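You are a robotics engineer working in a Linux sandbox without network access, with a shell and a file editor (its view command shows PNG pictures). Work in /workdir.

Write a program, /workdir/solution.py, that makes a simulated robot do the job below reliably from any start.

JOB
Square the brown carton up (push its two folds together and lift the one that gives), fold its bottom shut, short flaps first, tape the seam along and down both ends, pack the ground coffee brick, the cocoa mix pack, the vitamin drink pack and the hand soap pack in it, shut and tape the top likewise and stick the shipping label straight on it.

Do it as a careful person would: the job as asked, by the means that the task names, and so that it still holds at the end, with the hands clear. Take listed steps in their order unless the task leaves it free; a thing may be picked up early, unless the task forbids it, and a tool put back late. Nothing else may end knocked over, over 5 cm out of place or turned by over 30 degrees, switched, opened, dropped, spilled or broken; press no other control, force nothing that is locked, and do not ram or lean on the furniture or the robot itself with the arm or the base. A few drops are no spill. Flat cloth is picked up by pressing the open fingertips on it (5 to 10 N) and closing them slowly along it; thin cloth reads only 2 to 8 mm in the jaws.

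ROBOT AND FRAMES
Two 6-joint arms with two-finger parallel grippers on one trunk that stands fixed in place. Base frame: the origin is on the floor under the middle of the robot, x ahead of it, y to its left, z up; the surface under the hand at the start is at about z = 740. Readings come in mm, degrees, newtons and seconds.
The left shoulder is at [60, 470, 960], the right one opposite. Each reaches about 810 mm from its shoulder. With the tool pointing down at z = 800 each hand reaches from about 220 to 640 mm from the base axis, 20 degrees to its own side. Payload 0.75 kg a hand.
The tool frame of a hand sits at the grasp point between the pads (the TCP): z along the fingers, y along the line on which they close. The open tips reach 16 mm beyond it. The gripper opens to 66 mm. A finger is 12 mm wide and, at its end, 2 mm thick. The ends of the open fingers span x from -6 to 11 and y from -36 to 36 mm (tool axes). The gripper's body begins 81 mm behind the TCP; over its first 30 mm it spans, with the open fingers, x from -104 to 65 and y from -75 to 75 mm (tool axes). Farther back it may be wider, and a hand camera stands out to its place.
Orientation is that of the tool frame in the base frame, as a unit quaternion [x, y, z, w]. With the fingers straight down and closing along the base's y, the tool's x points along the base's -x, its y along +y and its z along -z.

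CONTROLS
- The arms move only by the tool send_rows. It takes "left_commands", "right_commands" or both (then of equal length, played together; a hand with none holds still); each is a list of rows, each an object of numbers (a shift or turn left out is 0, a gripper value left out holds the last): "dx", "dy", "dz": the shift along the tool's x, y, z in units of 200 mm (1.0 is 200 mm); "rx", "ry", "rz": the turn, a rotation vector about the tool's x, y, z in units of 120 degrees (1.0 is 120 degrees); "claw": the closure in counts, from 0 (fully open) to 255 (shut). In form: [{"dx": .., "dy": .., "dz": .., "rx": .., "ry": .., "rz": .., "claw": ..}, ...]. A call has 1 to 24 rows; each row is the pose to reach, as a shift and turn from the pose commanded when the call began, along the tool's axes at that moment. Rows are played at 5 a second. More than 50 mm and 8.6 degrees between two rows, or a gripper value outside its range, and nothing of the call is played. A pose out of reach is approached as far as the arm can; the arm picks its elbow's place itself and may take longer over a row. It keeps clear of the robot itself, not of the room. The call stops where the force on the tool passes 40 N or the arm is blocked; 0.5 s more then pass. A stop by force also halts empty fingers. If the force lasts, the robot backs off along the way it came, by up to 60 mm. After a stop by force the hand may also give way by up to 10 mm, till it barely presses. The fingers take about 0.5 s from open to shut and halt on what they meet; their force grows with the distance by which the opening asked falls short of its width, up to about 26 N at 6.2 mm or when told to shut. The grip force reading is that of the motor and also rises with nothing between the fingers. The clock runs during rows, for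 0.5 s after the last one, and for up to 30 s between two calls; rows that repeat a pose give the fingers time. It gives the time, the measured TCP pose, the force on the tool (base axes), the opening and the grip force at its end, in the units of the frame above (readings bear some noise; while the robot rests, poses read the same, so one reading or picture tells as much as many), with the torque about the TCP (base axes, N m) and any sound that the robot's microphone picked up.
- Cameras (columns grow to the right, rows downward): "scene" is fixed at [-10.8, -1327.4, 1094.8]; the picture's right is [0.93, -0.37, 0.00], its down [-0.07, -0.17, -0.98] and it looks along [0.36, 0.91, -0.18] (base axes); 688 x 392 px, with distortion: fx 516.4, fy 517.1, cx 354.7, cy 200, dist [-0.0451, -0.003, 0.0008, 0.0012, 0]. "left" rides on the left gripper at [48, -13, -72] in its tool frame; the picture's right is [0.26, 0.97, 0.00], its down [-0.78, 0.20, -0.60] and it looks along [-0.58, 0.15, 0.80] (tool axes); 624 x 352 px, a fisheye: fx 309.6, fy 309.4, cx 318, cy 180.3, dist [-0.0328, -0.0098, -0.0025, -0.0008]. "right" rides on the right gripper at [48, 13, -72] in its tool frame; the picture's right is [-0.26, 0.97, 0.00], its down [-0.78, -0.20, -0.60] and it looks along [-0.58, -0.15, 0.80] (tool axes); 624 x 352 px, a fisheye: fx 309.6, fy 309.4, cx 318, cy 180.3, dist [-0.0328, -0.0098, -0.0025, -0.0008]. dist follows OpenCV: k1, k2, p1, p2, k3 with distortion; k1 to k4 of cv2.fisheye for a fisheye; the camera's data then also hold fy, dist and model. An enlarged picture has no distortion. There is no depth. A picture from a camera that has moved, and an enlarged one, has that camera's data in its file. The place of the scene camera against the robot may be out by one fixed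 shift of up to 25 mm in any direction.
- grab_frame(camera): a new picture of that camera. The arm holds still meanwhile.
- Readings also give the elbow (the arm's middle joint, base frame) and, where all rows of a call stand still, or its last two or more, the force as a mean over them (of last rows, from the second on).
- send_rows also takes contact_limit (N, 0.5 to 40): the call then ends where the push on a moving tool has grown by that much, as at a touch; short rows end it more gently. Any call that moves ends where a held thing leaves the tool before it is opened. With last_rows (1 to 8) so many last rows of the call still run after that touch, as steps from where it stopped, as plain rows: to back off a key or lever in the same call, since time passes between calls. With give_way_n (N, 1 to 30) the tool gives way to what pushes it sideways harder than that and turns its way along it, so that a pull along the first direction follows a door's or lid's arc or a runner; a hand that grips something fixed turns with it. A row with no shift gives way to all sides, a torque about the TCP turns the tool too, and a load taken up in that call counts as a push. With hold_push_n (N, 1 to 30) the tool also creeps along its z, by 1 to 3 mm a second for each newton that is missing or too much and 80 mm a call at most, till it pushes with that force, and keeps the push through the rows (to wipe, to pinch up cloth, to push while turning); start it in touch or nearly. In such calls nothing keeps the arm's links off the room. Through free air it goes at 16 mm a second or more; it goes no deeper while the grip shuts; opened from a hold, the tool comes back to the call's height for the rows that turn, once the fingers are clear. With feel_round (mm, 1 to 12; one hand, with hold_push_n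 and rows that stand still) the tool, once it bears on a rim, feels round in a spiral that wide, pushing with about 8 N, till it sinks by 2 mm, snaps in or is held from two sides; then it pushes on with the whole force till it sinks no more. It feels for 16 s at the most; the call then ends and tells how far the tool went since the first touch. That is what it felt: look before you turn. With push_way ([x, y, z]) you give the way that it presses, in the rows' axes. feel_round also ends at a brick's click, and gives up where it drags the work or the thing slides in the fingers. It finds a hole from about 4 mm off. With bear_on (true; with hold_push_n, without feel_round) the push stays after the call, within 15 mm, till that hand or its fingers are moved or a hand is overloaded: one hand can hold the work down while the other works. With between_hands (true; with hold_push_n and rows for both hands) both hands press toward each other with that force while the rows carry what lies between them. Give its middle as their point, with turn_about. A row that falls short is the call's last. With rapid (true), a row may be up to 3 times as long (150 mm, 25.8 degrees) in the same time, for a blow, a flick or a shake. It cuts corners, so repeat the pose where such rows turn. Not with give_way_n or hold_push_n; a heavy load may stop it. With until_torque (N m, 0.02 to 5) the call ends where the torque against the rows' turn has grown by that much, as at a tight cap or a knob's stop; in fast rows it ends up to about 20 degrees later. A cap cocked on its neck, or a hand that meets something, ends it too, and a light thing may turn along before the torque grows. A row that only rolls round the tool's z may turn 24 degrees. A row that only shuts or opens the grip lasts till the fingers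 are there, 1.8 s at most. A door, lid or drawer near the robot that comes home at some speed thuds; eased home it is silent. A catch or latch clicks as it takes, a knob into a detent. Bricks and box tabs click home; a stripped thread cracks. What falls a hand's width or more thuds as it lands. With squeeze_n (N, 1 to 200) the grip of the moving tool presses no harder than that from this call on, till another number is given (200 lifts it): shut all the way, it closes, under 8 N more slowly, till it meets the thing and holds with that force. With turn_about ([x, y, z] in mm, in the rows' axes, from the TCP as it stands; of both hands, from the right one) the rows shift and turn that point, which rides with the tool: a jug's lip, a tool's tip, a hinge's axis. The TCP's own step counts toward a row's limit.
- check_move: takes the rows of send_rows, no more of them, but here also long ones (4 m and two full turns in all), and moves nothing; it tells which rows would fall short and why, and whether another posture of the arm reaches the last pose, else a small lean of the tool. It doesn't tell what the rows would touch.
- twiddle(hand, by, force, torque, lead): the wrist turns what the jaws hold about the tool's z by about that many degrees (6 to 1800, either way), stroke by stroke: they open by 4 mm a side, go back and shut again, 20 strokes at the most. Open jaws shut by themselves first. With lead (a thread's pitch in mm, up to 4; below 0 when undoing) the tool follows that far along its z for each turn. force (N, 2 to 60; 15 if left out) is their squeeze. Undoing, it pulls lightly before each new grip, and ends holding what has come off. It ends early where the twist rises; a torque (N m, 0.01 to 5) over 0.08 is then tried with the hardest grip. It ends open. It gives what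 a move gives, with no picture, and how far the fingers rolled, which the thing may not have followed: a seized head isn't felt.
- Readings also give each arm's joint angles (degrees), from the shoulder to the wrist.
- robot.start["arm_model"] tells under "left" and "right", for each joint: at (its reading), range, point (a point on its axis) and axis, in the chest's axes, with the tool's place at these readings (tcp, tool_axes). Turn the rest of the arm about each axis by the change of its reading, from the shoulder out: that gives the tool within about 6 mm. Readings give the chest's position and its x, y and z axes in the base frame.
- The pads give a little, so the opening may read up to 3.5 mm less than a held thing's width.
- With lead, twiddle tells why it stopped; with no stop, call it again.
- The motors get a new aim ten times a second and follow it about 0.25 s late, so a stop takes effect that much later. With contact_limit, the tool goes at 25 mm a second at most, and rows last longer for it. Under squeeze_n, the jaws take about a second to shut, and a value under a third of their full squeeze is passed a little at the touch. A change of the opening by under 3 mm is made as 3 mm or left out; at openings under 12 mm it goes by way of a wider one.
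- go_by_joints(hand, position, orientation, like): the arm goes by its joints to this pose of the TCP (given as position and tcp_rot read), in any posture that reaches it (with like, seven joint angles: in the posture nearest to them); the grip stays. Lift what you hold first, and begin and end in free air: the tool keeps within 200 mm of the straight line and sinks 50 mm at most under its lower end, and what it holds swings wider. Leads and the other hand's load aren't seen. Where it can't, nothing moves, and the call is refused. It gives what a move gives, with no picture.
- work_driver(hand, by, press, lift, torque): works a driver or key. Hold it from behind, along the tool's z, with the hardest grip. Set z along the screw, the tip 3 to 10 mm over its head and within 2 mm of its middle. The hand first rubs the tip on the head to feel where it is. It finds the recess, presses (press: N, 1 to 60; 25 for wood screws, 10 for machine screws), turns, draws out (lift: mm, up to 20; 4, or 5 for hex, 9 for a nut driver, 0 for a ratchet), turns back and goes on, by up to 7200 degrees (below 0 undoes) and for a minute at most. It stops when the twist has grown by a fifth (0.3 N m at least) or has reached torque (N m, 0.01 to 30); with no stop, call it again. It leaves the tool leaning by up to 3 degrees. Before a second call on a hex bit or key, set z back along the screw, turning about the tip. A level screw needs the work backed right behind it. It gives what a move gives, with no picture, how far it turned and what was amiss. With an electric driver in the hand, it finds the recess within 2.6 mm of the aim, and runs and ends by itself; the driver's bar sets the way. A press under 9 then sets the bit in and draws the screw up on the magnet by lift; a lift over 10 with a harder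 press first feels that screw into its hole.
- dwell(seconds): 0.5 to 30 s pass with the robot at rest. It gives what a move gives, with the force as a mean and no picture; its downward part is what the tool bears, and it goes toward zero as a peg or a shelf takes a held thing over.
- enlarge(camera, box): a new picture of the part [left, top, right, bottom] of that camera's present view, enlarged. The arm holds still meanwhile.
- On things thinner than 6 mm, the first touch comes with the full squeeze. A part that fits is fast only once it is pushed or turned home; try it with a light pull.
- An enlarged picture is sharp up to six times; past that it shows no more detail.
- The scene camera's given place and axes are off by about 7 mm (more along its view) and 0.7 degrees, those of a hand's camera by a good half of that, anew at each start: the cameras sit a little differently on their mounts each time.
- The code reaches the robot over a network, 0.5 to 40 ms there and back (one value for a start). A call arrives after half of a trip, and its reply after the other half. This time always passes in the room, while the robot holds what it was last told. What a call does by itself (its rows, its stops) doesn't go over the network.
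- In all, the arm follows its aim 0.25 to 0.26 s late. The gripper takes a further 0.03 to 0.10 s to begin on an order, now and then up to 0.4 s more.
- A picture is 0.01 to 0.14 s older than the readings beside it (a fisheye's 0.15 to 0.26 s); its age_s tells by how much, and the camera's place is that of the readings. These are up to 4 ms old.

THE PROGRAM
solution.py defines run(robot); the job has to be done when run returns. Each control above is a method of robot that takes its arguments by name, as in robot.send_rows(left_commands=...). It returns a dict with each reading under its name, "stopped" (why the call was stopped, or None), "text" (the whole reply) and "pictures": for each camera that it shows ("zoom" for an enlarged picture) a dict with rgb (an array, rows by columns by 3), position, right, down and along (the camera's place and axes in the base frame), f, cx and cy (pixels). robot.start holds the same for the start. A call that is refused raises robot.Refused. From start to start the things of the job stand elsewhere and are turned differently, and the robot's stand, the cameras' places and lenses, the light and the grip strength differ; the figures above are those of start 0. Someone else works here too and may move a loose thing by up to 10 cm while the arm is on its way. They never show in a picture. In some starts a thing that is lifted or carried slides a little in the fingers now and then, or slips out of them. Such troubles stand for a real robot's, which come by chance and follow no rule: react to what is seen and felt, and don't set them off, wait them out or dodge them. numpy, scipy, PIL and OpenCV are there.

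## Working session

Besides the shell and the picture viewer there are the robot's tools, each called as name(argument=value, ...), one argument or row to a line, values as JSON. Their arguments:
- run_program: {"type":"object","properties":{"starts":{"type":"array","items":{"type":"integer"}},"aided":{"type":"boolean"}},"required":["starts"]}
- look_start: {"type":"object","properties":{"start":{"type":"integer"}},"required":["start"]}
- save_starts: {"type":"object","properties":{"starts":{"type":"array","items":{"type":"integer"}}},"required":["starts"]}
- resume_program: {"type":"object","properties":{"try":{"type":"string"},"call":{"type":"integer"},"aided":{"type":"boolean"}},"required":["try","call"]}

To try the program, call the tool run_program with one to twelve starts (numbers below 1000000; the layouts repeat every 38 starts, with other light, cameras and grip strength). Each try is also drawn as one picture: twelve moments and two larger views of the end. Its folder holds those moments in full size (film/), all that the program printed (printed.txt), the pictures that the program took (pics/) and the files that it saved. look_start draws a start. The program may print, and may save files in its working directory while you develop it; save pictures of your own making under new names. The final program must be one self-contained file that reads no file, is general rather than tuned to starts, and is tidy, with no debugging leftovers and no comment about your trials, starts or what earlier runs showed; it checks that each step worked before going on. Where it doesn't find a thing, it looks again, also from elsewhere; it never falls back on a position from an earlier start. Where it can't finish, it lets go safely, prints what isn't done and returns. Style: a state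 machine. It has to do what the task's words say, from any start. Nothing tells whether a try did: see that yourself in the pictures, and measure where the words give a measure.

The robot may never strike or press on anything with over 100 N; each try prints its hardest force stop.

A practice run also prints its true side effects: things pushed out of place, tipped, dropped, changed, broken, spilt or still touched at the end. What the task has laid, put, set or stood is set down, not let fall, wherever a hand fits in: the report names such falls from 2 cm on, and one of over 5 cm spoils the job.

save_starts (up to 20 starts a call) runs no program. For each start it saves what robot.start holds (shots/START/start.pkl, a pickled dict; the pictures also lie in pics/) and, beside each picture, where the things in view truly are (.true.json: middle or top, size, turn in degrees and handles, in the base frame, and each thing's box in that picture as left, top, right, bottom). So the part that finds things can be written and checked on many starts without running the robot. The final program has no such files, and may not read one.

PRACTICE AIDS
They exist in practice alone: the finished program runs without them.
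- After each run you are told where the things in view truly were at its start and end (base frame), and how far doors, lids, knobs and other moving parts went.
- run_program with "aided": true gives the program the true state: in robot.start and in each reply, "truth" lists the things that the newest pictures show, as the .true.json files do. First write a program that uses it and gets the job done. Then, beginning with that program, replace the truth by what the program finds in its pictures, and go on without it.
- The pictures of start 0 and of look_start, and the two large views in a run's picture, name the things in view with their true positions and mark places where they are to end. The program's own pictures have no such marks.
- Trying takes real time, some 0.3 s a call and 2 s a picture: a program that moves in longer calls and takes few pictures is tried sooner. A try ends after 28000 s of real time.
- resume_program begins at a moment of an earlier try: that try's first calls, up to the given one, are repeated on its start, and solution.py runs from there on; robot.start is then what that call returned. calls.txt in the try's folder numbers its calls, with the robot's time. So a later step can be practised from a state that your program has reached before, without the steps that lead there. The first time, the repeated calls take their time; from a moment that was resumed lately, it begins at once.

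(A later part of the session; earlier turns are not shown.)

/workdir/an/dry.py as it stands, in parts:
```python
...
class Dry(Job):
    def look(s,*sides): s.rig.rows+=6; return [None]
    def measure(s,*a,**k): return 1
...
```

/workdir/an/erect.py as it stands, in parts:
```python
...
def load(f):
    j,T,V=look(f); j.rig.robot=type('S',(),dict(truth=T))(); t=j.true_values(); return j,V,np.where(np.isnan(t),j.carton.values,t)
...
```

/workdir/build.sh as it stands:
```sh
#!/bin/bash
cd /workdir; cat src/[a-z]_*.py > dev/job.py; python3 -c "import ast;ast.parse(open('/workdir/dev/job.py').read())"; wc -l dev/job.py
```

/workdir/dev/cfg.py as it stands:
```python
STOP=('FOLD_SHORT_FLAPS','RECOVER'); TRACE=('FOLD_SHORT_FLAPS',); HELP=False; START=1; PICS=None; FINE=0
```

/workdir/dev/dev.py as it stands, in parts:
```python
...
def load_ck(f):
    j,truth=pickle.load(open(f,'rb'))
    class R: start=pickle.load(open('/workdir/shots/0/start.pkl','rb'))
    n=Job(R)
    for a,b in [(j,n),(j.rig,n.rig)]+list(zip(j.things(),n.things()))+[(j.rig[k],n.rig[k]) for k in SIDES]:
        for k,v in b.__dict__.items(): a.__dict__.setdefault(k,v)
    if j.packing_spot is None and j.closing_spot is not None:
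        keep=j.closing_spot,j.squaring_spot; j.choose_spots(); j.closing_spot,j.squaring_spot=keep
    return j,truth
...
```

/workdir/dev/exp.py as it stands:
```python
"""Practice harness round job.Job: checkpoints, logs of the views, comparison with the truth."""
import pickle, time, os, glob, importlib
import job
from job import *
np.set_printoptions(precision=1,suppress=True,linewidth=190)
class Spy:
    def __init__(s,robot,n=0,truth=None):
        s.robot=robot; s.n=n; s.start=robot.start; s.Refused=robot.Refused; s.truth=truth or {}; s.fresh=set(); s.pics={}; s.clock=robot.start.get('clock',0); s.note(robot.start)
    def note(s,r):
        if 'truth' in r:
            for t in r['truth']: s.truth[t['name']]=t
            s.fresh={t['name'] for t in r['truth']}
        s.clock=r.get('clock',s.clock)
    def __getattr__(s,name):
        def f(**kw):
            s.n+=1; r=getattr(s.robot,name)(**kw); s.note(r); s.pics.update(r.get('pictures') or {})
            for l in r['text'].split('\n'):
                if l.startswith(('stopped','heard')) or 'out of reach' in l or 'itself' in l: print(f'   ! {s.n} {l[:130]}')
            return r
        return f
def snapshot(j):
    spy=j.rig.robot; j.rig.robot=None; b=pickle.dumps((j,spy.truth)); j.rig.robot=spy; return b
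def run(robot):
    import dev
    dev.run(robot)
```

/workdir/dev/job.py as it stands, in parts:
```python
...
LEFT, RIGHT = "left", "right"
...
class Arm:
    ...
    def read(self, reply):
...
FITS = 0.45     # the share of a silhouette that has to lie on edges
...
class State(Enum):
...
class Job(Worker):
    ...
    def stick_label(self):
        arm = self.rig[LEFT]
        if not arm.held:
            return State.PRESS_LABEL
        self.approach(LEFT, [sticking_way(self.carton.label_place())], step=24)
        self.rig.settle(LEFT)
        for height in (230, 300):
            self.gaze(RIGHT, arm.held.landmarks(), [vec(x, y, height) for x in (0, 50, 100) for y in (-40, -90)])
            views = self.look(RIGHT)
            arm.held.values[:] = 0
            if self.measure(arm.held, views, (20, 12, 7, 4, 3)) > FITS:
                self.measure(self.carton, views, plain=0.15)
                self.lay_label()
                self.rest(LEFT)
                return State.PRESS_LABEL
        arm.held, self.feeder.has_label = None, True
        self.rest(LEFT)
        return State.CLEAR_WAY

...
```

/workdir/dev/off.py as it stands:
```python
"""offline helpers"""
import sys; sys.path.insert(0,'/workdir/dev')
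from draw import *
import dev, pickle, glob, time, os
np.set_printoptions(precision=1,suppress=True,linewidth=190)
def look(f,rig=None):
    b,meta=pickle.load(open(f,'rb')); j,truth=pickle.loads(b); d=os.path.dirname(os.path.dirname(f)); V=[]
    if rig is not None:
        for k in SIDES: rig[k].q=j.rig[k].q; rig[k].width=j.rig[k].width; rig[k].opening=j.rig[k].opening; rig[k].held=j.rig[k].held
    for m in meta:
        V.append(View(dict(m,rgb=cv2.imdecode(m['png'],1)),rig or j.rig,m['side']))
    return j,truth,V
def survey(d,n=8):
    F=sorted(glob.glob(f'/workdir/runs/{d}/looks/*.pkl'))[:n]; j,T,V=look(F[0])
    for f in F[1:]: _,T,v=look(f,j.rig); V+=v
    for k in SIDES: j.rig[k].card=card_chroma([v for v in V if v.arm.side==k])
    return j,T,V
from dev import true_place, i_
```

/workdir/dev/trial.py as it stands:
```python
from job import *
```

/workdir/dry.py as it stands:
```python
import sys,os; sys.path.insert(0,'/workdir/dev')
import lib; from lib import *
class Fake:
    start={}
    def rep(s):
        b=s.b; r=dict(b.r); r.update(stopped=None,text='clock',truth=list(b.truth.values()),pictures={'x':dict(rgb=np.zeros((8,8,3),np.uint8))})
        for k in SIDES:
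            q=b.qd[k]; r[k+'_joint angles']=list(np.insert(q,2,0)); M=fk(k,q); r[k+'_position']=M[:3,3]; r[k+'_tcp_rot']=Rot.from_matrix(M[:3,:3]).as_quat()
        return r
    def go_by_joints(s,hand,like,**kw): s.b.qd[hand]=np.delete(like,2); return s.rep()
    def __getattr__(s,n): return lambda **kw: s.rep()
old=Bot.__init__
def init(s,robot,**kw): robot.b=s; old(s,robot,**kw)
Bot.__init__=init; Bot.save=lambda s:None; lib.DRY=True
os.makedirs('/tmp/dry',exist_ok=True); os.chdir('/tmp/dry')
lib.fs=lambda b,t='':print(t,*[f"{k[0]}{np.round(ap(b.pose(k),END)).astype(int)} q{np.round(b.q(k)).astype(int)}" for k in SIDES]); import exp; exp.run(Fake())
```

resume_program(
  try="096_start1",
  call=242,
  aided=true,
)

```text
start 1: the program ran to its end; ended at 445 s after 13 calls; force stops 0; side effects: none; picture: runs/108_start1/film.png
truly, at the start (base frame, mm): brown carton middle [376.0, -158.0, 742.0], turned -96.0 degrees; ground coffee brick middle [384.0, 50.0, 760.0], turned -168.0 degrees; brown carton inside top [331.0, -153.0, 818.0], turned -96.0 degrees; cocoa mix pack middle [295.0, 154.0, 758.0], turned 106.0 degrees; vitamin drink pack middle [415.0, 155.0, 755.0], turned 139.0 degrees; hand soap pack middle [520.0, 242.0, 755.0], turned 55.0 degrees; shipping label middle [534.0, 83.0, 815.0], turned -103.0 degrees; brown carton left wall middle [379.0, -123.0, 748.0], turned to 2.0 degrees (shut 90.0, open 0.0); brown carton left top flap middle [464.0, -132.0, 748.0], turned to 0.0 degrees (shut 90.0, open 0.0); brown carton left bottom flap middle [295.0, -114.0, 748.0], turned to 0.0 degrees (shut 90.0, open 0.0); brown carton front top flap middle [464.0, -167.0, 742.0], turned to 0.0 degrees (shut 90.0, open 0.0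); brown carton front bottom flap middle [287.0, -148.0, 742.0], turned to 0.0 degrees (shut 90.0, open 0.0); brown carton back wall middle [360.0, -307.0, 751.0], turned to 178.0 degrees (shut 90.0, open 0.0); brown carton back top flap middle [448.0, -316.0, 751.0], turned to 0.0 degrees (shut 90.0, open 0.0); brown carton back bottom flap middle [272.0, -297.0, 751.0], turned to 0.0 degrees (shut 90.0, open 0.0); label feeder middle [560.0, 78.0, 777.0], turned -103.0 degrees
truly, at the end (base frame, mm): brown carton middle [369.0, 3.0, 866.0], turned 167.0 degrees; ground coffee brick middle [312.0, 389.0, 760.0], turned -180.0 degrees; brown carton inside top [352.0, -72.0, 911.0], turned 167.0 degrees; cocoa mix pack middle [554.0, 389.0, 758.0], turned -179.0 degrees; vitamin drink pack middle [433.0, 389.0, 755.0], turned -179.0 degrees; hand soap pack middle [520.0, 242.0, 755.0], turned 55.0 degrees; shipping label middle [534.0, 83.0, 815.0], turned -103.0 degrees; brown carton right bottom flap middle [274.0, -56.0, 925.0], turned to 71.3 degrees (shut 90.0, open 0.0); brown carton front bottom flap middle [373.0, 23.0, 949.0], turned to -32.4 degrees (shut 90.0, open 0.0); brown carton back bottom flap middle [324.0, -166.0, 949.0], turned to -33.1 degrees (shut 90.0, open 0.0); brown carton left bottom flap middle [423.0, -87.0, 928.0], turned to 67.9 degrees (shut 90.0, open 0.0); brown carton right wall middle [239.0, -47.0, 866.0], turned to 87.4 degrees (shut 90.0, open 0.0); brown carton back wall middle [328.0, -146.0, 866.0], turned to 92.6 degrees (shut 90.0, open 0.0); brown carton left wall middle [458.0, -96.0, 866.0], turned to 87.4 degrees (shut 90.0, open 0.0); brown carton right top flap middle [239.0, -47.0, 782.0], turned to -0.0 degrees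 (shut 90.0, open 0.0); brown carton front top flap middle [368.0, 2.0, 778.0], turned to 0.9 degrees (shut 90.0, open 0.0)
truly, parts that move: brown carton left wall turns from 90 (shut) to 0 (open) degrees: 2 at the start, 2 to 87.4 on the way, 87.4 at the end; brown carton left top flap turns from 90 (shut) to 0 (open) degrees: 0 at the start, 0 to 0 on the way, 0 at the end; brown carton left bottom flap turns from 90 (shut) to 0 (open) degrees: 0 at the start, 0 to 85.4 on the way, 67.9 at the end; brown carton front top flap turns from 90 (shut) to 0 (open) degrees: 0 at the start, 0 to 1.7 on the way, 0.9 at the end; brown carton front bottom flap turns from 90 (shut) to 0 (open) degrees: 0 at the start, -32.5 to 0 on the way, -32.4 at the end; brown carton back wall turns from 90 (shut) to 0 (open) degrees: 178 at the start, 92.6 to 178 on the way, 92.6 at the end; brown carton back top flap turns from 90 (shut) to 0 (open) degrees: 0 at the start, 0 to 1.3 on the way, 0.6 at the end; brown carton back bottom flap turns from 90 (shut) to 0 (open) degrees: 0 at the start, -33.1 to 0 on the way, -33.1 at the end
```

```bash
cd /workdir; tail -8 runs/108*/out.txt | cut -c1-170 
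```

```text
  249 r[-106,9,90] lag[-1,-1,-1] F[0,0,2] w60  T[377,-8,866] yaw 162 tilt 90 bB-33 bT1 fB-32 fT1 lB68 lW87
  250 r[-111,22,48] lag[-1,-1,0] F[0,0,2] w60  T[377,-8,866] yaw 162 tilt 90 bB-33 bT1 fB-32 fT1 lB68 lW87
  251 r[-112,22,46] lag[-2,0,-2] F[0,0,2] w2  T[370,-3,867] yaw 163 tilt 90 bB-33 bT1 fB-32 fT1 lB68 lW87 rB6
  252 r[-105,22,46] lag[-1,0,-1] F[-1,-5,-1] w2  T[378,-5,866] yaw 163 tilt 90 bB-33 bT1 fB-32 fT1 lB68 lW87 rB6
  253 r[-67,22,28] lag[-1,1,6] F[-3,-4,5] w3  T[380,-5,868] yaw 163 tilt 90 bB-33 bT1 fB-32 fT2 lB85 lW87 rB54
  254 r[-42,12,-37] lag[1,-1,-2] F[1,1,4] w51  T[381,-4,866] yaw 167 tilt 90 bB-33 fB-32 fT1 lB68 lW87 rB137
  255 r[-34,14,100] lag[0,1,1] F[0,1,-2] w51  T[369,3,866] yaw 167 tilt 90 bB-33 fB-32 lB68 lW87 rB71
255 t=445 FOLD_SHORT_FLAPS
```

```bash
cd /workdir; echo "STOP=('FOLD_LONG_FLAPS','RECOVER'); TRACE=(); HELP=False; START=2; PICS=None; FINE=0" > dev/cfg.py; grep -n "^37[0-9] " runs/096_start2/out.txt
```

```text
85:377 t=674 TURN_OVER
```

resume_program(
  try="096_start2",
  call=377,
  aided=true,
)

```text
start 2: the program ran to its end; ended at 1081 s after 245 calls; force stops 0; side effects: none; picture: runs/109_start2/film.png
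truly, at the start (base frame, mm): brown carton middle [406.0, -326.0, 742.0], turned -102.0 degrees; ground coffee brick middle [336.0, -91.0, 760.0], turned 156.0 degrees; brown carton inside top [363.0, -316.0, 818.0], turned -102.0 degrees; cocoa mix pack middle [331.0, 96.0, 758.0], turned -79.0 degrees; vitamin drink pack middle [446.0, -118.0, 755.0], turned -96.0 degrees; hand soap pack middle [454.0, 99.0, 755.0], turned -102.0 degrees; shipping label middle [537.0, -42.0, 815.0], turned -95.0 degrees; brown carton back bottom flap middle [288.0, -453.0, 751.0], turned to 0.0 degrees (shut 90.0, open 0.0); brown carton back wall middle [375.0, -472.0, 751.0], turned to 178.0 degrees (shut 90.0, open 0.0); brown carton front bottom flap middle [320.0, -307.0, 742.0], turned to 0.0 degrees (shut 90.0, open 0.0); brown carton left bottom flap middle [331.0, -273.0, 748.0], turned to 0.0 degrees (shut 90.0, open 0.0); brown carton left wall middle [414.0, -291.0, 748.0], turned to 2.0 degrees (shut 90.0, open 0.0); brown carton back top flap middle [461.0, -491.0, 751.0], turned to 0.0 degrees (shut 90.0, open 0.0); brown carton front top flap middle [493.0, -345.0, 742.0], turned to 0.0 degrees (shut 90.0, open 0.0); brown carton left top flap middle [497.0, -309.0, 748.0], turned to 0.0 degrees (shut 90.0, open 0.0); label feeder middle [563.0, -44.0, 777.0], turned -95.0 degrees
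truly, at the end (base frame, mm): brown carton middle [377.0, -27.0, 792.0], turned -17.0 degrees; ground coffee brick middle [399.0, -158.0, 767.0], turned 166.0 degrees; brown carton inside top [355.0, -101.0, 748.0], turned -17.0 degrees; cocoa mix pack middle [321.0, -52.0, 765.0], turned -17.0 degrees; vitamin drink pack middle [414.0, -83.0, 762.0], turned -18.0 degrees; hand soap pack middle [301.0, -126.0, 762.0], turned -17.0 degrees; shipping label middle [541.0, -42.0, 815.0], turned -95.0 degrees; brown carton back top flap middle [332.0, -196.0, 875.0], turned to -33.9 degrees (shut 90.0, open 0.0); brown carton left top flap middle [285.0, -78.0, 853.0], turned to 68.7 degrees (shut 90.0, open 0.0); brown carton front top flap middle [383.0, -7.0, 875.0], turned to -33.9 degrees (shut 90.0, open 0.0); brown carton right top flap middle [431.0, -125.0, 853.0], turned to 68.5 degrees (shut 90.0, open 0.0); brown carton back wall middle [339.0, -176.0, 792.0], turned to 92.6 degrees (shut 90.0, open 0.0); brown carton left wall middle [251.0, -69.0, 792.0], turned to 87.4 degrees (shut 90.0, open 0.0); brown carton left bottom flap middle [288.0, -79.0, 745.0], turned to 89.7 degrees (shut 90.0, open 0.0); brown carton back bottom flap middle [350.0, -140.0, 742.0], turned to 90.0 degrees (shut 90.0, open 0.0); brown carton right wall middle [465.0, -134.0, 792.0], turned to 87.4 degrees (shut 90.0, open 0.0)
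truly, parts that move: brown carton back bottom flap turns from 90 (shut) to 0 (open) degrees: 0 at the start, -47.7 to 90.7 on the way, 90 at the end; brown carton back wall turns from 90 (shut) to 0 (open) degrees: 178 at the start, 45 to 178 on the way, 92.6 at the end; brown carton front bottom flap turns from 90 (shut) to 0 (open) degrees: 0 at the start, -47.1 to 90.3 on the way, 90 at the end; brown carton left bottom flap turns from 90 (shut) to 0 (open) degrees: 0 at the start, 0 to 130.8 on the way, 89.7 at the end; brown carton left wall turns from 90 (shut) to 0 (open) degrees: 2 at the start, 2 to 135 on the way, 87.4 at the end; brown carton back top flap turns from 90 (shut) to 0 (open) degrees: 0 at the start, -64.6 to 5.9 on the way, -33.9 at the end; brown carton front top flap turns from 90 (shut) to 0 (open) degrees: 0 at the start, -64.4 to 2.9 on the way, -33.9 at the end; brown carton left top flap turns from 90 (shut) to 0 (open) degrees: 0 at the start, 0 to 133.8 on the way, 68.7 at the end
```

```bash
cd /workdir; cat runs/109*/out.txt | cut -c1-150
```

```text
0.4 from /workdir/runs/096_start2/ck/0377_TURN_OVER_t674.pkl
377 t=675 TURN_OVER
390 t=718 CHECK_TURN
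  396 insp 0.85 uprig [325,-102,-7,92,-1,1,-1,2] err [-2,1,0,0,-1,0,-1,1] 
396 t=727 SPREAD_FLAPS
  402 insp 0.84 uprig [325,-102,-7,92,-2,1,-1,0] err [-2,1,0,0,-2,1,-1,-1] 
414 t=759 CHECK_PACKS
  420 insp 0.78 uprig [336,29,-11,92,-3,-2,-32,-36] err [-1,2,0,0,-3,-3,0,-4] 
   inside [0. 0. 0. 0.]
424 t=772 FETCH_PACK
  428 see ground 63/64 [639,227,180] by [0,0,0] err[-1,4,0]
433 t=786 STOW_PACK
  439 insp 0.77 uprig [336,29,-11,92,-3,-2,-31,-36] err [-1,2,0,0,-3,-3,1,-4] 
  446 see ground 29/57 [-5,-1,4,0,3,0] by [-5,-1,4,0,3,0] err[1,2,0]
455 t=823 CHECK_PACKS
  461 insp 0.80 uprig [335,28,-11,92,-3,-2,-32,-36] err [-1,1,0,0,-3,-3,0,-3] 
   inside [1.1 0.  0.  0. ]
465 t=836 FETCH_PACK
  468 see cocoa  41/43 [517,226,-179] by [-2,0,0] err[-3,2,0]
473 t=847 STOW_PACK
  479 insp 0.77 uprig [336,28,-10,92,-3,-2,-32,-36] err [-1,1,1,0,-3,-3,0,-3] 
  483 see cocoa  36/36 [1,0,1,1,0,1] by [1,0,1,1,0,1] err[0,1,0]
488 t=875 CHECK_PACKS
  494 insp 0.81 uprig [336,28,-11,92,-3,-1,-34,-36] err [-1,1,0,0,-3,-2,-2,-3] 
   inside [1.1 0.5 0.  0. ]
498 t=888 FETCH_PACK
  501 see vitami 63/63 [263,240,0] by [0,0,0] err[-1,2,0]
505 t=898 STOW_PACK
  511 insp 0.77 uprig [335,28,-11,93,-2,-2,-31,-36] err [-1,1,0,0,-2,-3,2,-3] 
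  520 see vitami 37/46 [0,0,-1,0,-1,0] by [0,0,-1,0,-1,0] err[1,2,0]
528 t=941 CHECK_PACKS
  534 insp 0.82 uprig [335,28,-11,92,-3,-2,-34,-36] err [-1,1,0,0,-3,-2,-1,-3] 
   inside [1.  0.5 1.1 0. ]
538 t=954 FETCH_PACK
  541 see hand s 56/56 [368,242,-180] by [0,0,0] err[-1,3,0]
546 t=964 STOW_PACK
  552 insp 0.81 uprig [335,28,-11,92,-3,-2,-34,-35] err [-1,1,0,0,-3,-3,-2,-3] 
  556 see hand s 38/42 [0,0,-2,0,0,0] by [0,0,-2,0,0,0] err[-1,2,1]
563 t=993 CHECK_PACKS
  569 insp 0.77 uprig [336,28,-11,92,-2,-2,-35,-35] err [-1,1,0,0,-2,-3,-2,-3] 
   inside [1.1 0.5 1.1 0.9]
573 t=1006 SPREAD_FLAPS
  579 insp 0.78 uprig [336,28,-11,92,-2,-2,-35,-35] err [-1,1,0,0,-2,-2,-2,-3] 
590 t=1035 FOLD_SHORT_FLAPS
  596 insp 0.79 uprig [358,-97,-18,92,-1,-1,-34,-37] err [-2,1,0,0,-1,-2,0,-3] 
603 t=1056 FOLD_SHORT_FLAPS
  609 insp 0.81 uprig [354,-100,-18,93,70,1,-34,-36] err [-2,1,0,0,2,0,0,-2] 
616 t=1076 FOLD_SHORT_FLAPS
  622 insp 0.83 uprig [357,-101,-17,93,70,70,-34,-36] err [-1,1,0,0,1,1,0,-2] 
622 t=1082 FOLD_LONG_FLAPS
```

```bash
cd /workdir; python3 - <<'EOF'
import re
s=open('dev/dev.py').read()
s=s.replace("    j,truth=pickle.load(open(f,'rb'))\n    class R","    j,truth=pickle.load(open(f,'rb'))\n    nm=f.split('/')[-1][5:].split('_t')[0]\n    if '/ck/' in f and nm in State.__members__: j.state=State[nm]\n    class R")
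open('dev/dev.py','w').write(s)
EOF
for r in 092_start0 092_start6 096_start3 096_start9 096_start12; do echo $r; sed -n '/FETCH_LABEL/,$p' runs/$r/out.txt | cut -c1-130; done; cat an/sum.py
```

```text
092_start0
702 t=1256 FETCH_LABEL
708 t=1271 STICK_LABEL
  712 see shippi 49/49 [1,-2,-1,1,0,1] by [1,-2,-1,1,0,1] err[-9,3,1]
723 t=1301 PRESS_LABEL
  742 insp 0.66 uprig [360,-178,-21,92,90,90,90,90] err [-10,4,0,-1,0,0,0,0] 
  745 see shippi 50/50 [377,-139,-17] by [4,3,4] err[-10,4,0]
The job is done.
092_start6
831 t=1464 FETCH_LABEL
837 t=1476 STICK_LABEL
  842 see shippi 46/46 [2,-1,1,1,0,1] by [2,-1,1,1,0,1] err[3,-6,2]
853 t=1507 PRESS_LABEL
  872 insp 0.62 uprig [366,-116,-18,92,90,90,90,90] err [4,-4,-1,0,0,0,0,0] 
  875 see shippi 48/48 [381,-75,-14] by [3,3,3] err[4,-5,0]
The job is done.
096_start3
709 t=1236 FETCH_LABEL
715 t=1250 STICK_LABEL
  716 l[-10,41,94] lag[2,0,2] F[-4,5,1] w0  label [20,0,67] yaw 0 tilt 39 [34,99] box [370,-132,-18]
  717 l[-12,42,91] lag[0,0,-1] F[1,-2,0] w0  label [18,1,63] yaw 0 tilt 39 [30,96] box [370,-132,-18]
  718 r[48,-19,200] lag[2,0,-2] F[-4,-2,-1] w66  label [17,0,62] yaw 0 tilt 39 [29,95] box [370,-132,-18]
  720 see shippi 46/46 [0,-1,0,1,0,0] by [0,-1,0,1,0,0] err[-1,-3,0]
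  721 l[-11,42,92] lag[1,0,0] F[-4,4,1] w0  label [17,4,65] yaw 2 tilt 38 [33,97] box [370,-132,-18]
  722 l[-33,43,21] lag[0,1,-2] F[1,0,1] w0  label [3,4,12] yaw 2 tilt 13 [-2,25] box [370,-132,-18]
  723 l[-33,42,22] lag[0,0,0] F[-2,3,1] w0  label [4,3,13] yaw 3 tilt 14 [-2,27] box [370,-132,-18]
  724 l[-36,44,10] lag[3,2,2] F[2,1,2] w0  label [3,4,6] yaw 2 tilt 1 [-2,15] box [368,-130,-18]
  725 r[30,45,28] lag[0,-2,-7] F[-1,-3,0] w0  label [3,4,6] yaw 2 tilt 1 [-1,14] box [368,-130,-18]
  726 r[30,47,4] lag[0,0,0] F[1,-2,11] w0  label [3,4,6] yaw 2 tilt 0 [-2,14] box [368,-130,-18]
  727 r[30,47,4] lag[0,0,0] F[1,1,21] w0  label [3,4,6] yaw 2 tilt 0 [-2,14] box [368,-130,-18]
  728 l[-41,43,12] lag[0,1,-2] F[2,-3,-3] w14  label [2,4,3] yaw 2 tilt 0 [-2,8] box [368,-130,-18]
  729 l[-68,42,16] lag[1,0,0] F[3,-5,-2] w14  label [2,4,0] yaw 2 tilt 0 [-2,1] box [368,-130,-18]
  730 l[-108,43,77] lag[0,1,-1] F[1,-4,-3] w14  label [2,4,0] yaw 2 tilt 0 [-2,1] box [368,-130,-18]
  731 l[122,465,267] lag[197,-51,47] F[3,0,-1] w14  label [2,4,0] yaw 2 tilt 0 [-2,1] box [368,-130,-18]
  732 l[-89,516,211] lag[-1,-1,-1] F[4,1,1] w14  label [2,4,0] yaw 2 tilt 0 [-2,1] box [368,-130,-18]
732 t=1283 PRESS_LABEL
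  751 insp 0.71 uprig [369,-132,-18,92,90,90,90,90] err [0,-2,0,0,0,0,0,0] 
  754 see shippi 48/48 [383,-92,-16] by [3,3,2] err[0,-3,0]
The job is done.
096_start9
1182 t=2081 FETCH_LABEL
1187 t=2095 STICK_LABEL
  1188 l[-13,40,94] lag[-1,-1,2] F[-3,5,0] w0  label [18,1,67] yaw 0 tilt 40 [34,100] box [375,-79,-8]
  1189 l[-13,41,91] lag[-1,-1,-1] F[-1,-1,1] w0  label [17,2,65] yaw 0 tilt 38 [32,97] box [375,-79,-8]
  1190 r[31,-26,200] lag[-2,-3,-2] F[-4,-4,-1] w66  label [17,2,64] yaw 0 tilt 38 [31,96] box [375,-79,-8]
  1192 see shippi 46/46 [0,-1,0,1,1,1] by [0,-1,0,1,1,1] err[-1,-1,2]
  1193 l[-12,41,90] lag[-1,1,-2] F[2,-5,-2] w0  label [20,7,63] yaw -2 tilt 39 [30,96] box [375,-79,-8]
  1194 l[-11,41,93] lag[0,1,1] F[-1,-1,-2] w0  label [22,6,66] yaw -2 tilt 38 [34,98] box [375,-79,-8]
  1195 l[-30,40,22] lag[2,0,0] F[1,-1,1] w0  label [10,5,13] yaw -2 tilt 15 [-2,28] box [375,-79,-8]
  1196 l[-34,41,9] lag[4,1,2] F[2,-1,2] w0  label [8,6,7] yaw -3 tilt 0 [-2,15] box [375,-79,-7]
  1197 r[29,48,32] lag[-1,0,-2] F[-3,-4,1] w0  label [9,6,6] yaw -3 tilt 0 [-2,14] box [374,-79,-7]
  1198 r[27,46,3] lag[-3,-1,-1] F[0,0,7] w0  label [9,5,6] yaw -3 tilt 0 [-2,14] box [374,-78,-7]
  1199 r[27,46,3] lag[-3,-1,-1] F[3,3,19] w0  label [9,5,6] yaw -3 tilt 0 [-2,14] box [374,-78,-7]
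  1200 l[-39,43,13] lag[1,2,-1] F[2,-3,-3] w14  label [8,5,4] yaw -3 tilt 0 [-2,9] box [374,-78,-7]
  1201 l[-66,42,16] lag[2,1,0] F[2,-4,-3] w14  label [7,5,0] yaw -3 tilt 0 [-2,1] box [374,-78,-7]
  1202 l[-106,42,76] lag[2,1,-1] F[2,-4,-2] w14  label [7,5,0] yaw -3 tilt 0 [-2,1] box [374,-78,-7]
  1203 l[-9,267,213] lag[23,-194,0] F[1,-1,-2] w14  label [7,5,0] yaw -3 tilt 0 [-2,1] box [374,-78,-7]
  1204 l[-38,467,212] lag[-3,1,0] F[5,0,2] w14  label [7,5,0] yaw -3 tilt 0 [-2,1] box [374,-78,-7]
1204 t=2129 PRESS_LABEL
  1223 insp 0.72 uprig [373,-78,-7,92,90,90,90,90] err [-1,0,0,0,0,0,0,0] 
  1226 see shippi 48/48 [386,-35,-10] by [7,4,-3] err[-1,0,0]
Not done: taping the bottom, taping the top
096_start12
735 t=1286 FETCH_LABEL
740 t=1300 STICK_LABEL
  741 l[-13,40,92] lag[-1,-1,0] F[-2,4,1] w0  label [20,1,63] yaw 1 tilt 39 [31,96] box [390,-69,-17]
  742 r[45,-18,197] lag[-1,1,-4] F[-3,-5,-1] w66  label [20,0,64] yaw 1 tilt 38 [32,96] box [390,-69,-17]
  744 see shippi 47/47 [0,-1,0,1,0,0] by [0,-1,0,1,0,0] err[2,0,1]
  745 l[-16,38,92] lag[-1,-2,-1] F[-1,3,0] w0  label [18,-2,64] yaw 1 tilt 38 [31,96] box [390,-69,-17]
  746 l[-14,40,92] lag[1,0,-2] F[0,-2,-2] w0  label [19,0,63] yaw 1 tilt 38 [31,96] box [390,-69,-17]
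  747 l[-36,41,24] lag[-1,1,1] F[1,0,1] w0  label [5,1,13] yaw 1 tilt 14 [-2,28] box [390,-69,-17]
  748 l[-42,43,10] lag[0,3,2] F[2,0,3] w0  label [3,1,6] yaw 1 tilt 0 [-2,14] box [388,-67,-17]
  749 r[28,50,31] lag[-1,2,-4] F[-2,-5,0] w0  label [3,1,6] yaw 1 tilt 0 [-2,14] box [388,-67,-17]
  750 r[26,48,4] lag[-4,1,-1] F[0,-1,9] w0  label [3,1,6] yaw 1 tilt 0 [-2,14] box [388,-67,-17]
  751 r[26,48,3] lag[-4,1,-1] F[2,1,20] w0  label [3,2,6] yaw 1 tilt 0 [-2,14] box [388,-67,-17]
  752 l[-46,42,14] lag[-2,2,-2] F[2,-3,-2] w14  label [2,2,4] yaw 1 tilt 0 [-2,10] box [388,-67,-17]
  753 l[-72,42,16] lag[-1,2,-1] F[2,-3,-3] w14  label [2,2,0] yaw 1 tilt 0 [-2,1] box [388,-67,-17]
  754 l[-114,43,78] lag[-2,3,-1] F[1,-4,-2] w14  label [2,2,0] yaw 1 tilt 0 [-2,1] box [389,-67,-17]
  755 l[-92,450,212] lag[4,-1,-1] F[1,0,0] w14  label [2,2,0] yaw 1 tilt 0 [-2,1] box [389,-67,-17]
755 t=1330 PRESS_LABEL
  774 insp 0.73 uprig [391,-66,-17,92,90,90,90,90] err [2,1,0,0,0,0,0,0] 
  777 see shippi 46/46 [404,-28,-16] by [2,0,1] err[2,0,0]
The job is done.
import sys,glob,re
runs=sorted(glob.glob('/workdir/runs/*')); n=sys.argv[1] if len(sys.argv)>1 else runs[-1].split('/')[-1][:3]
for d in [r for r in runs if r.split('/')[-1].startswith(n)]:
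    o=[]; st=''; seq=[]
    for l in open(d+'/out.txt').read().split('\n'):
        m=re.match(r'(\d+) t=(\d+) (\w+)',l)
        if m: st=l; seq.append(m); continue
        if 'rip' in l or 'snap' in l or not l.strip(): continue
        if re.match(r'\s+\d+ [lr]\[',l) or 'roller' in l[:16] or l.startswith('   gains') or l.startswith('   aim') or l.startswith('   lag') or l.startswith('   inside'): continue
        if re.match(r'\s+\d+ see',l):
            e=re.search(r'err\[(.*)\]',l); big=e and max(abs(int(x)) for x in e[1].split(','))>9
            if 'tape g' in l and 'PUT_GUN' in st and 'BAD' in l: continue
            if 'BAD' not in l and not big: continue
            l=re.sub(r' \[.*by',' by',l)
        if re.match(r'\s+\d+ insp',l):
            e=[abs(int(x)) for x in re.search(r'err \[(.*)\]',l)[1].split(',')]
            if max(e[:2])<13 and max(e[2:4])<6 and max(e[4:])<13 and 'tilt' not in l: continue
        if st: o.append('['+st+']'); st=''
        o.append(l.strip()[:150])
    c={}
    for m in seq: c[m[3]]=c.get(m[3],0)+1
    print('==',d.split('/')[-1],'calls',seq[-1][1],'t',seq[-1][2],' '.join(f'{k[:9].lower()}{v}' for k,v in c.items() if k in('MAKE_ROOM','SLIDE_CARTON','SQUARE_UP','TAPE_SEAM','FETCH_PACK','RECOVER','FOLD_SHORT_FLAPS','CLEAR_WAY','TURN_OVER')))
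    print('\n'.join('  '+x for x in o[:int(sys.argv[2]) if len(sys.argv)>2 else 25]))
```

```bash
cd /workdir; python3 - <<'EOF'
import sys; sys.path.insert(0,'an'); from sub import *
sub('i','''                self.measure(self.carton, views, plain=0.15)
''','')
sub('i','''            views = self.look(RIGHT)
            arm.held.values[:] = 0
            if self.measure(arm.held, views, (20, 12, 7, 4, 3)) > FITS:''','''            arm.held.values[:] = 0
            if self.measure(arm.held, self.look(RIGHT), (20, 12, 7, 4, 3)) > FITS:''')
EOF
./build.sh; echo "STOP=(); TRACE=(); HELP=False; START=3; PICS=None; FINE=0" > dev/cfg.py; time python3 an/dry.py 1 2 9 11 13 2>&1 | cut -c1-260
```

```text
2704 dev/job.py
091_start1 cpu58 t1162 sq[365,-170,-80] cl[360,-65,-18] pk[335,60,-10] room4 slide3 pack4 way2
091_start2 cpu61 t1231 sq[335,-95,-90] cl[360,-95,-18] pk[335,30,-10] room6 slide4 pack4 way2 FOLD_LONG_FL.r:r575 FOLD_LONG_FL.l:r577 FETCH_GUN.r:c1 PUT_GUN_BACK.r:c2 STICK_LABEL.l:r581c1
096_start9 cpu54 t1156 sq[350,-95,-90] cl[375,-80,-11] pk[350,60,-25] room3 slide4 pack4 way1 FOLD_LONG_FL.r:r576
096_start11 cpu25 t491 sq[335,-170,-90] cl[360,-80,-11] pk[335,45,-10] room4 slide2 pack0 way0 PUT_GUN_BACK.r:c-30
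    PUT_GUN_BACK: the right arm cannot reach [ 401. -538.  759.]
    PUT_GUN_BACK: the right arm cannot reach [ 398. -538.  759.]
    Not done: taping the bottom, packing the ground coffee brick, packing the cocoa mix pack, packing the vitamin drink pack, packing the hand soap pack, taping the top, stic
090_start13 cpu57 t1162 sq[365,-125,-90] cl[375,-65,-18] pk[350,45,-10] room4 slide5 pack4 way1 STOW_PACK.l:r585
real	2m45.067s
user	4m48.837s
sys	0m0.517s
```

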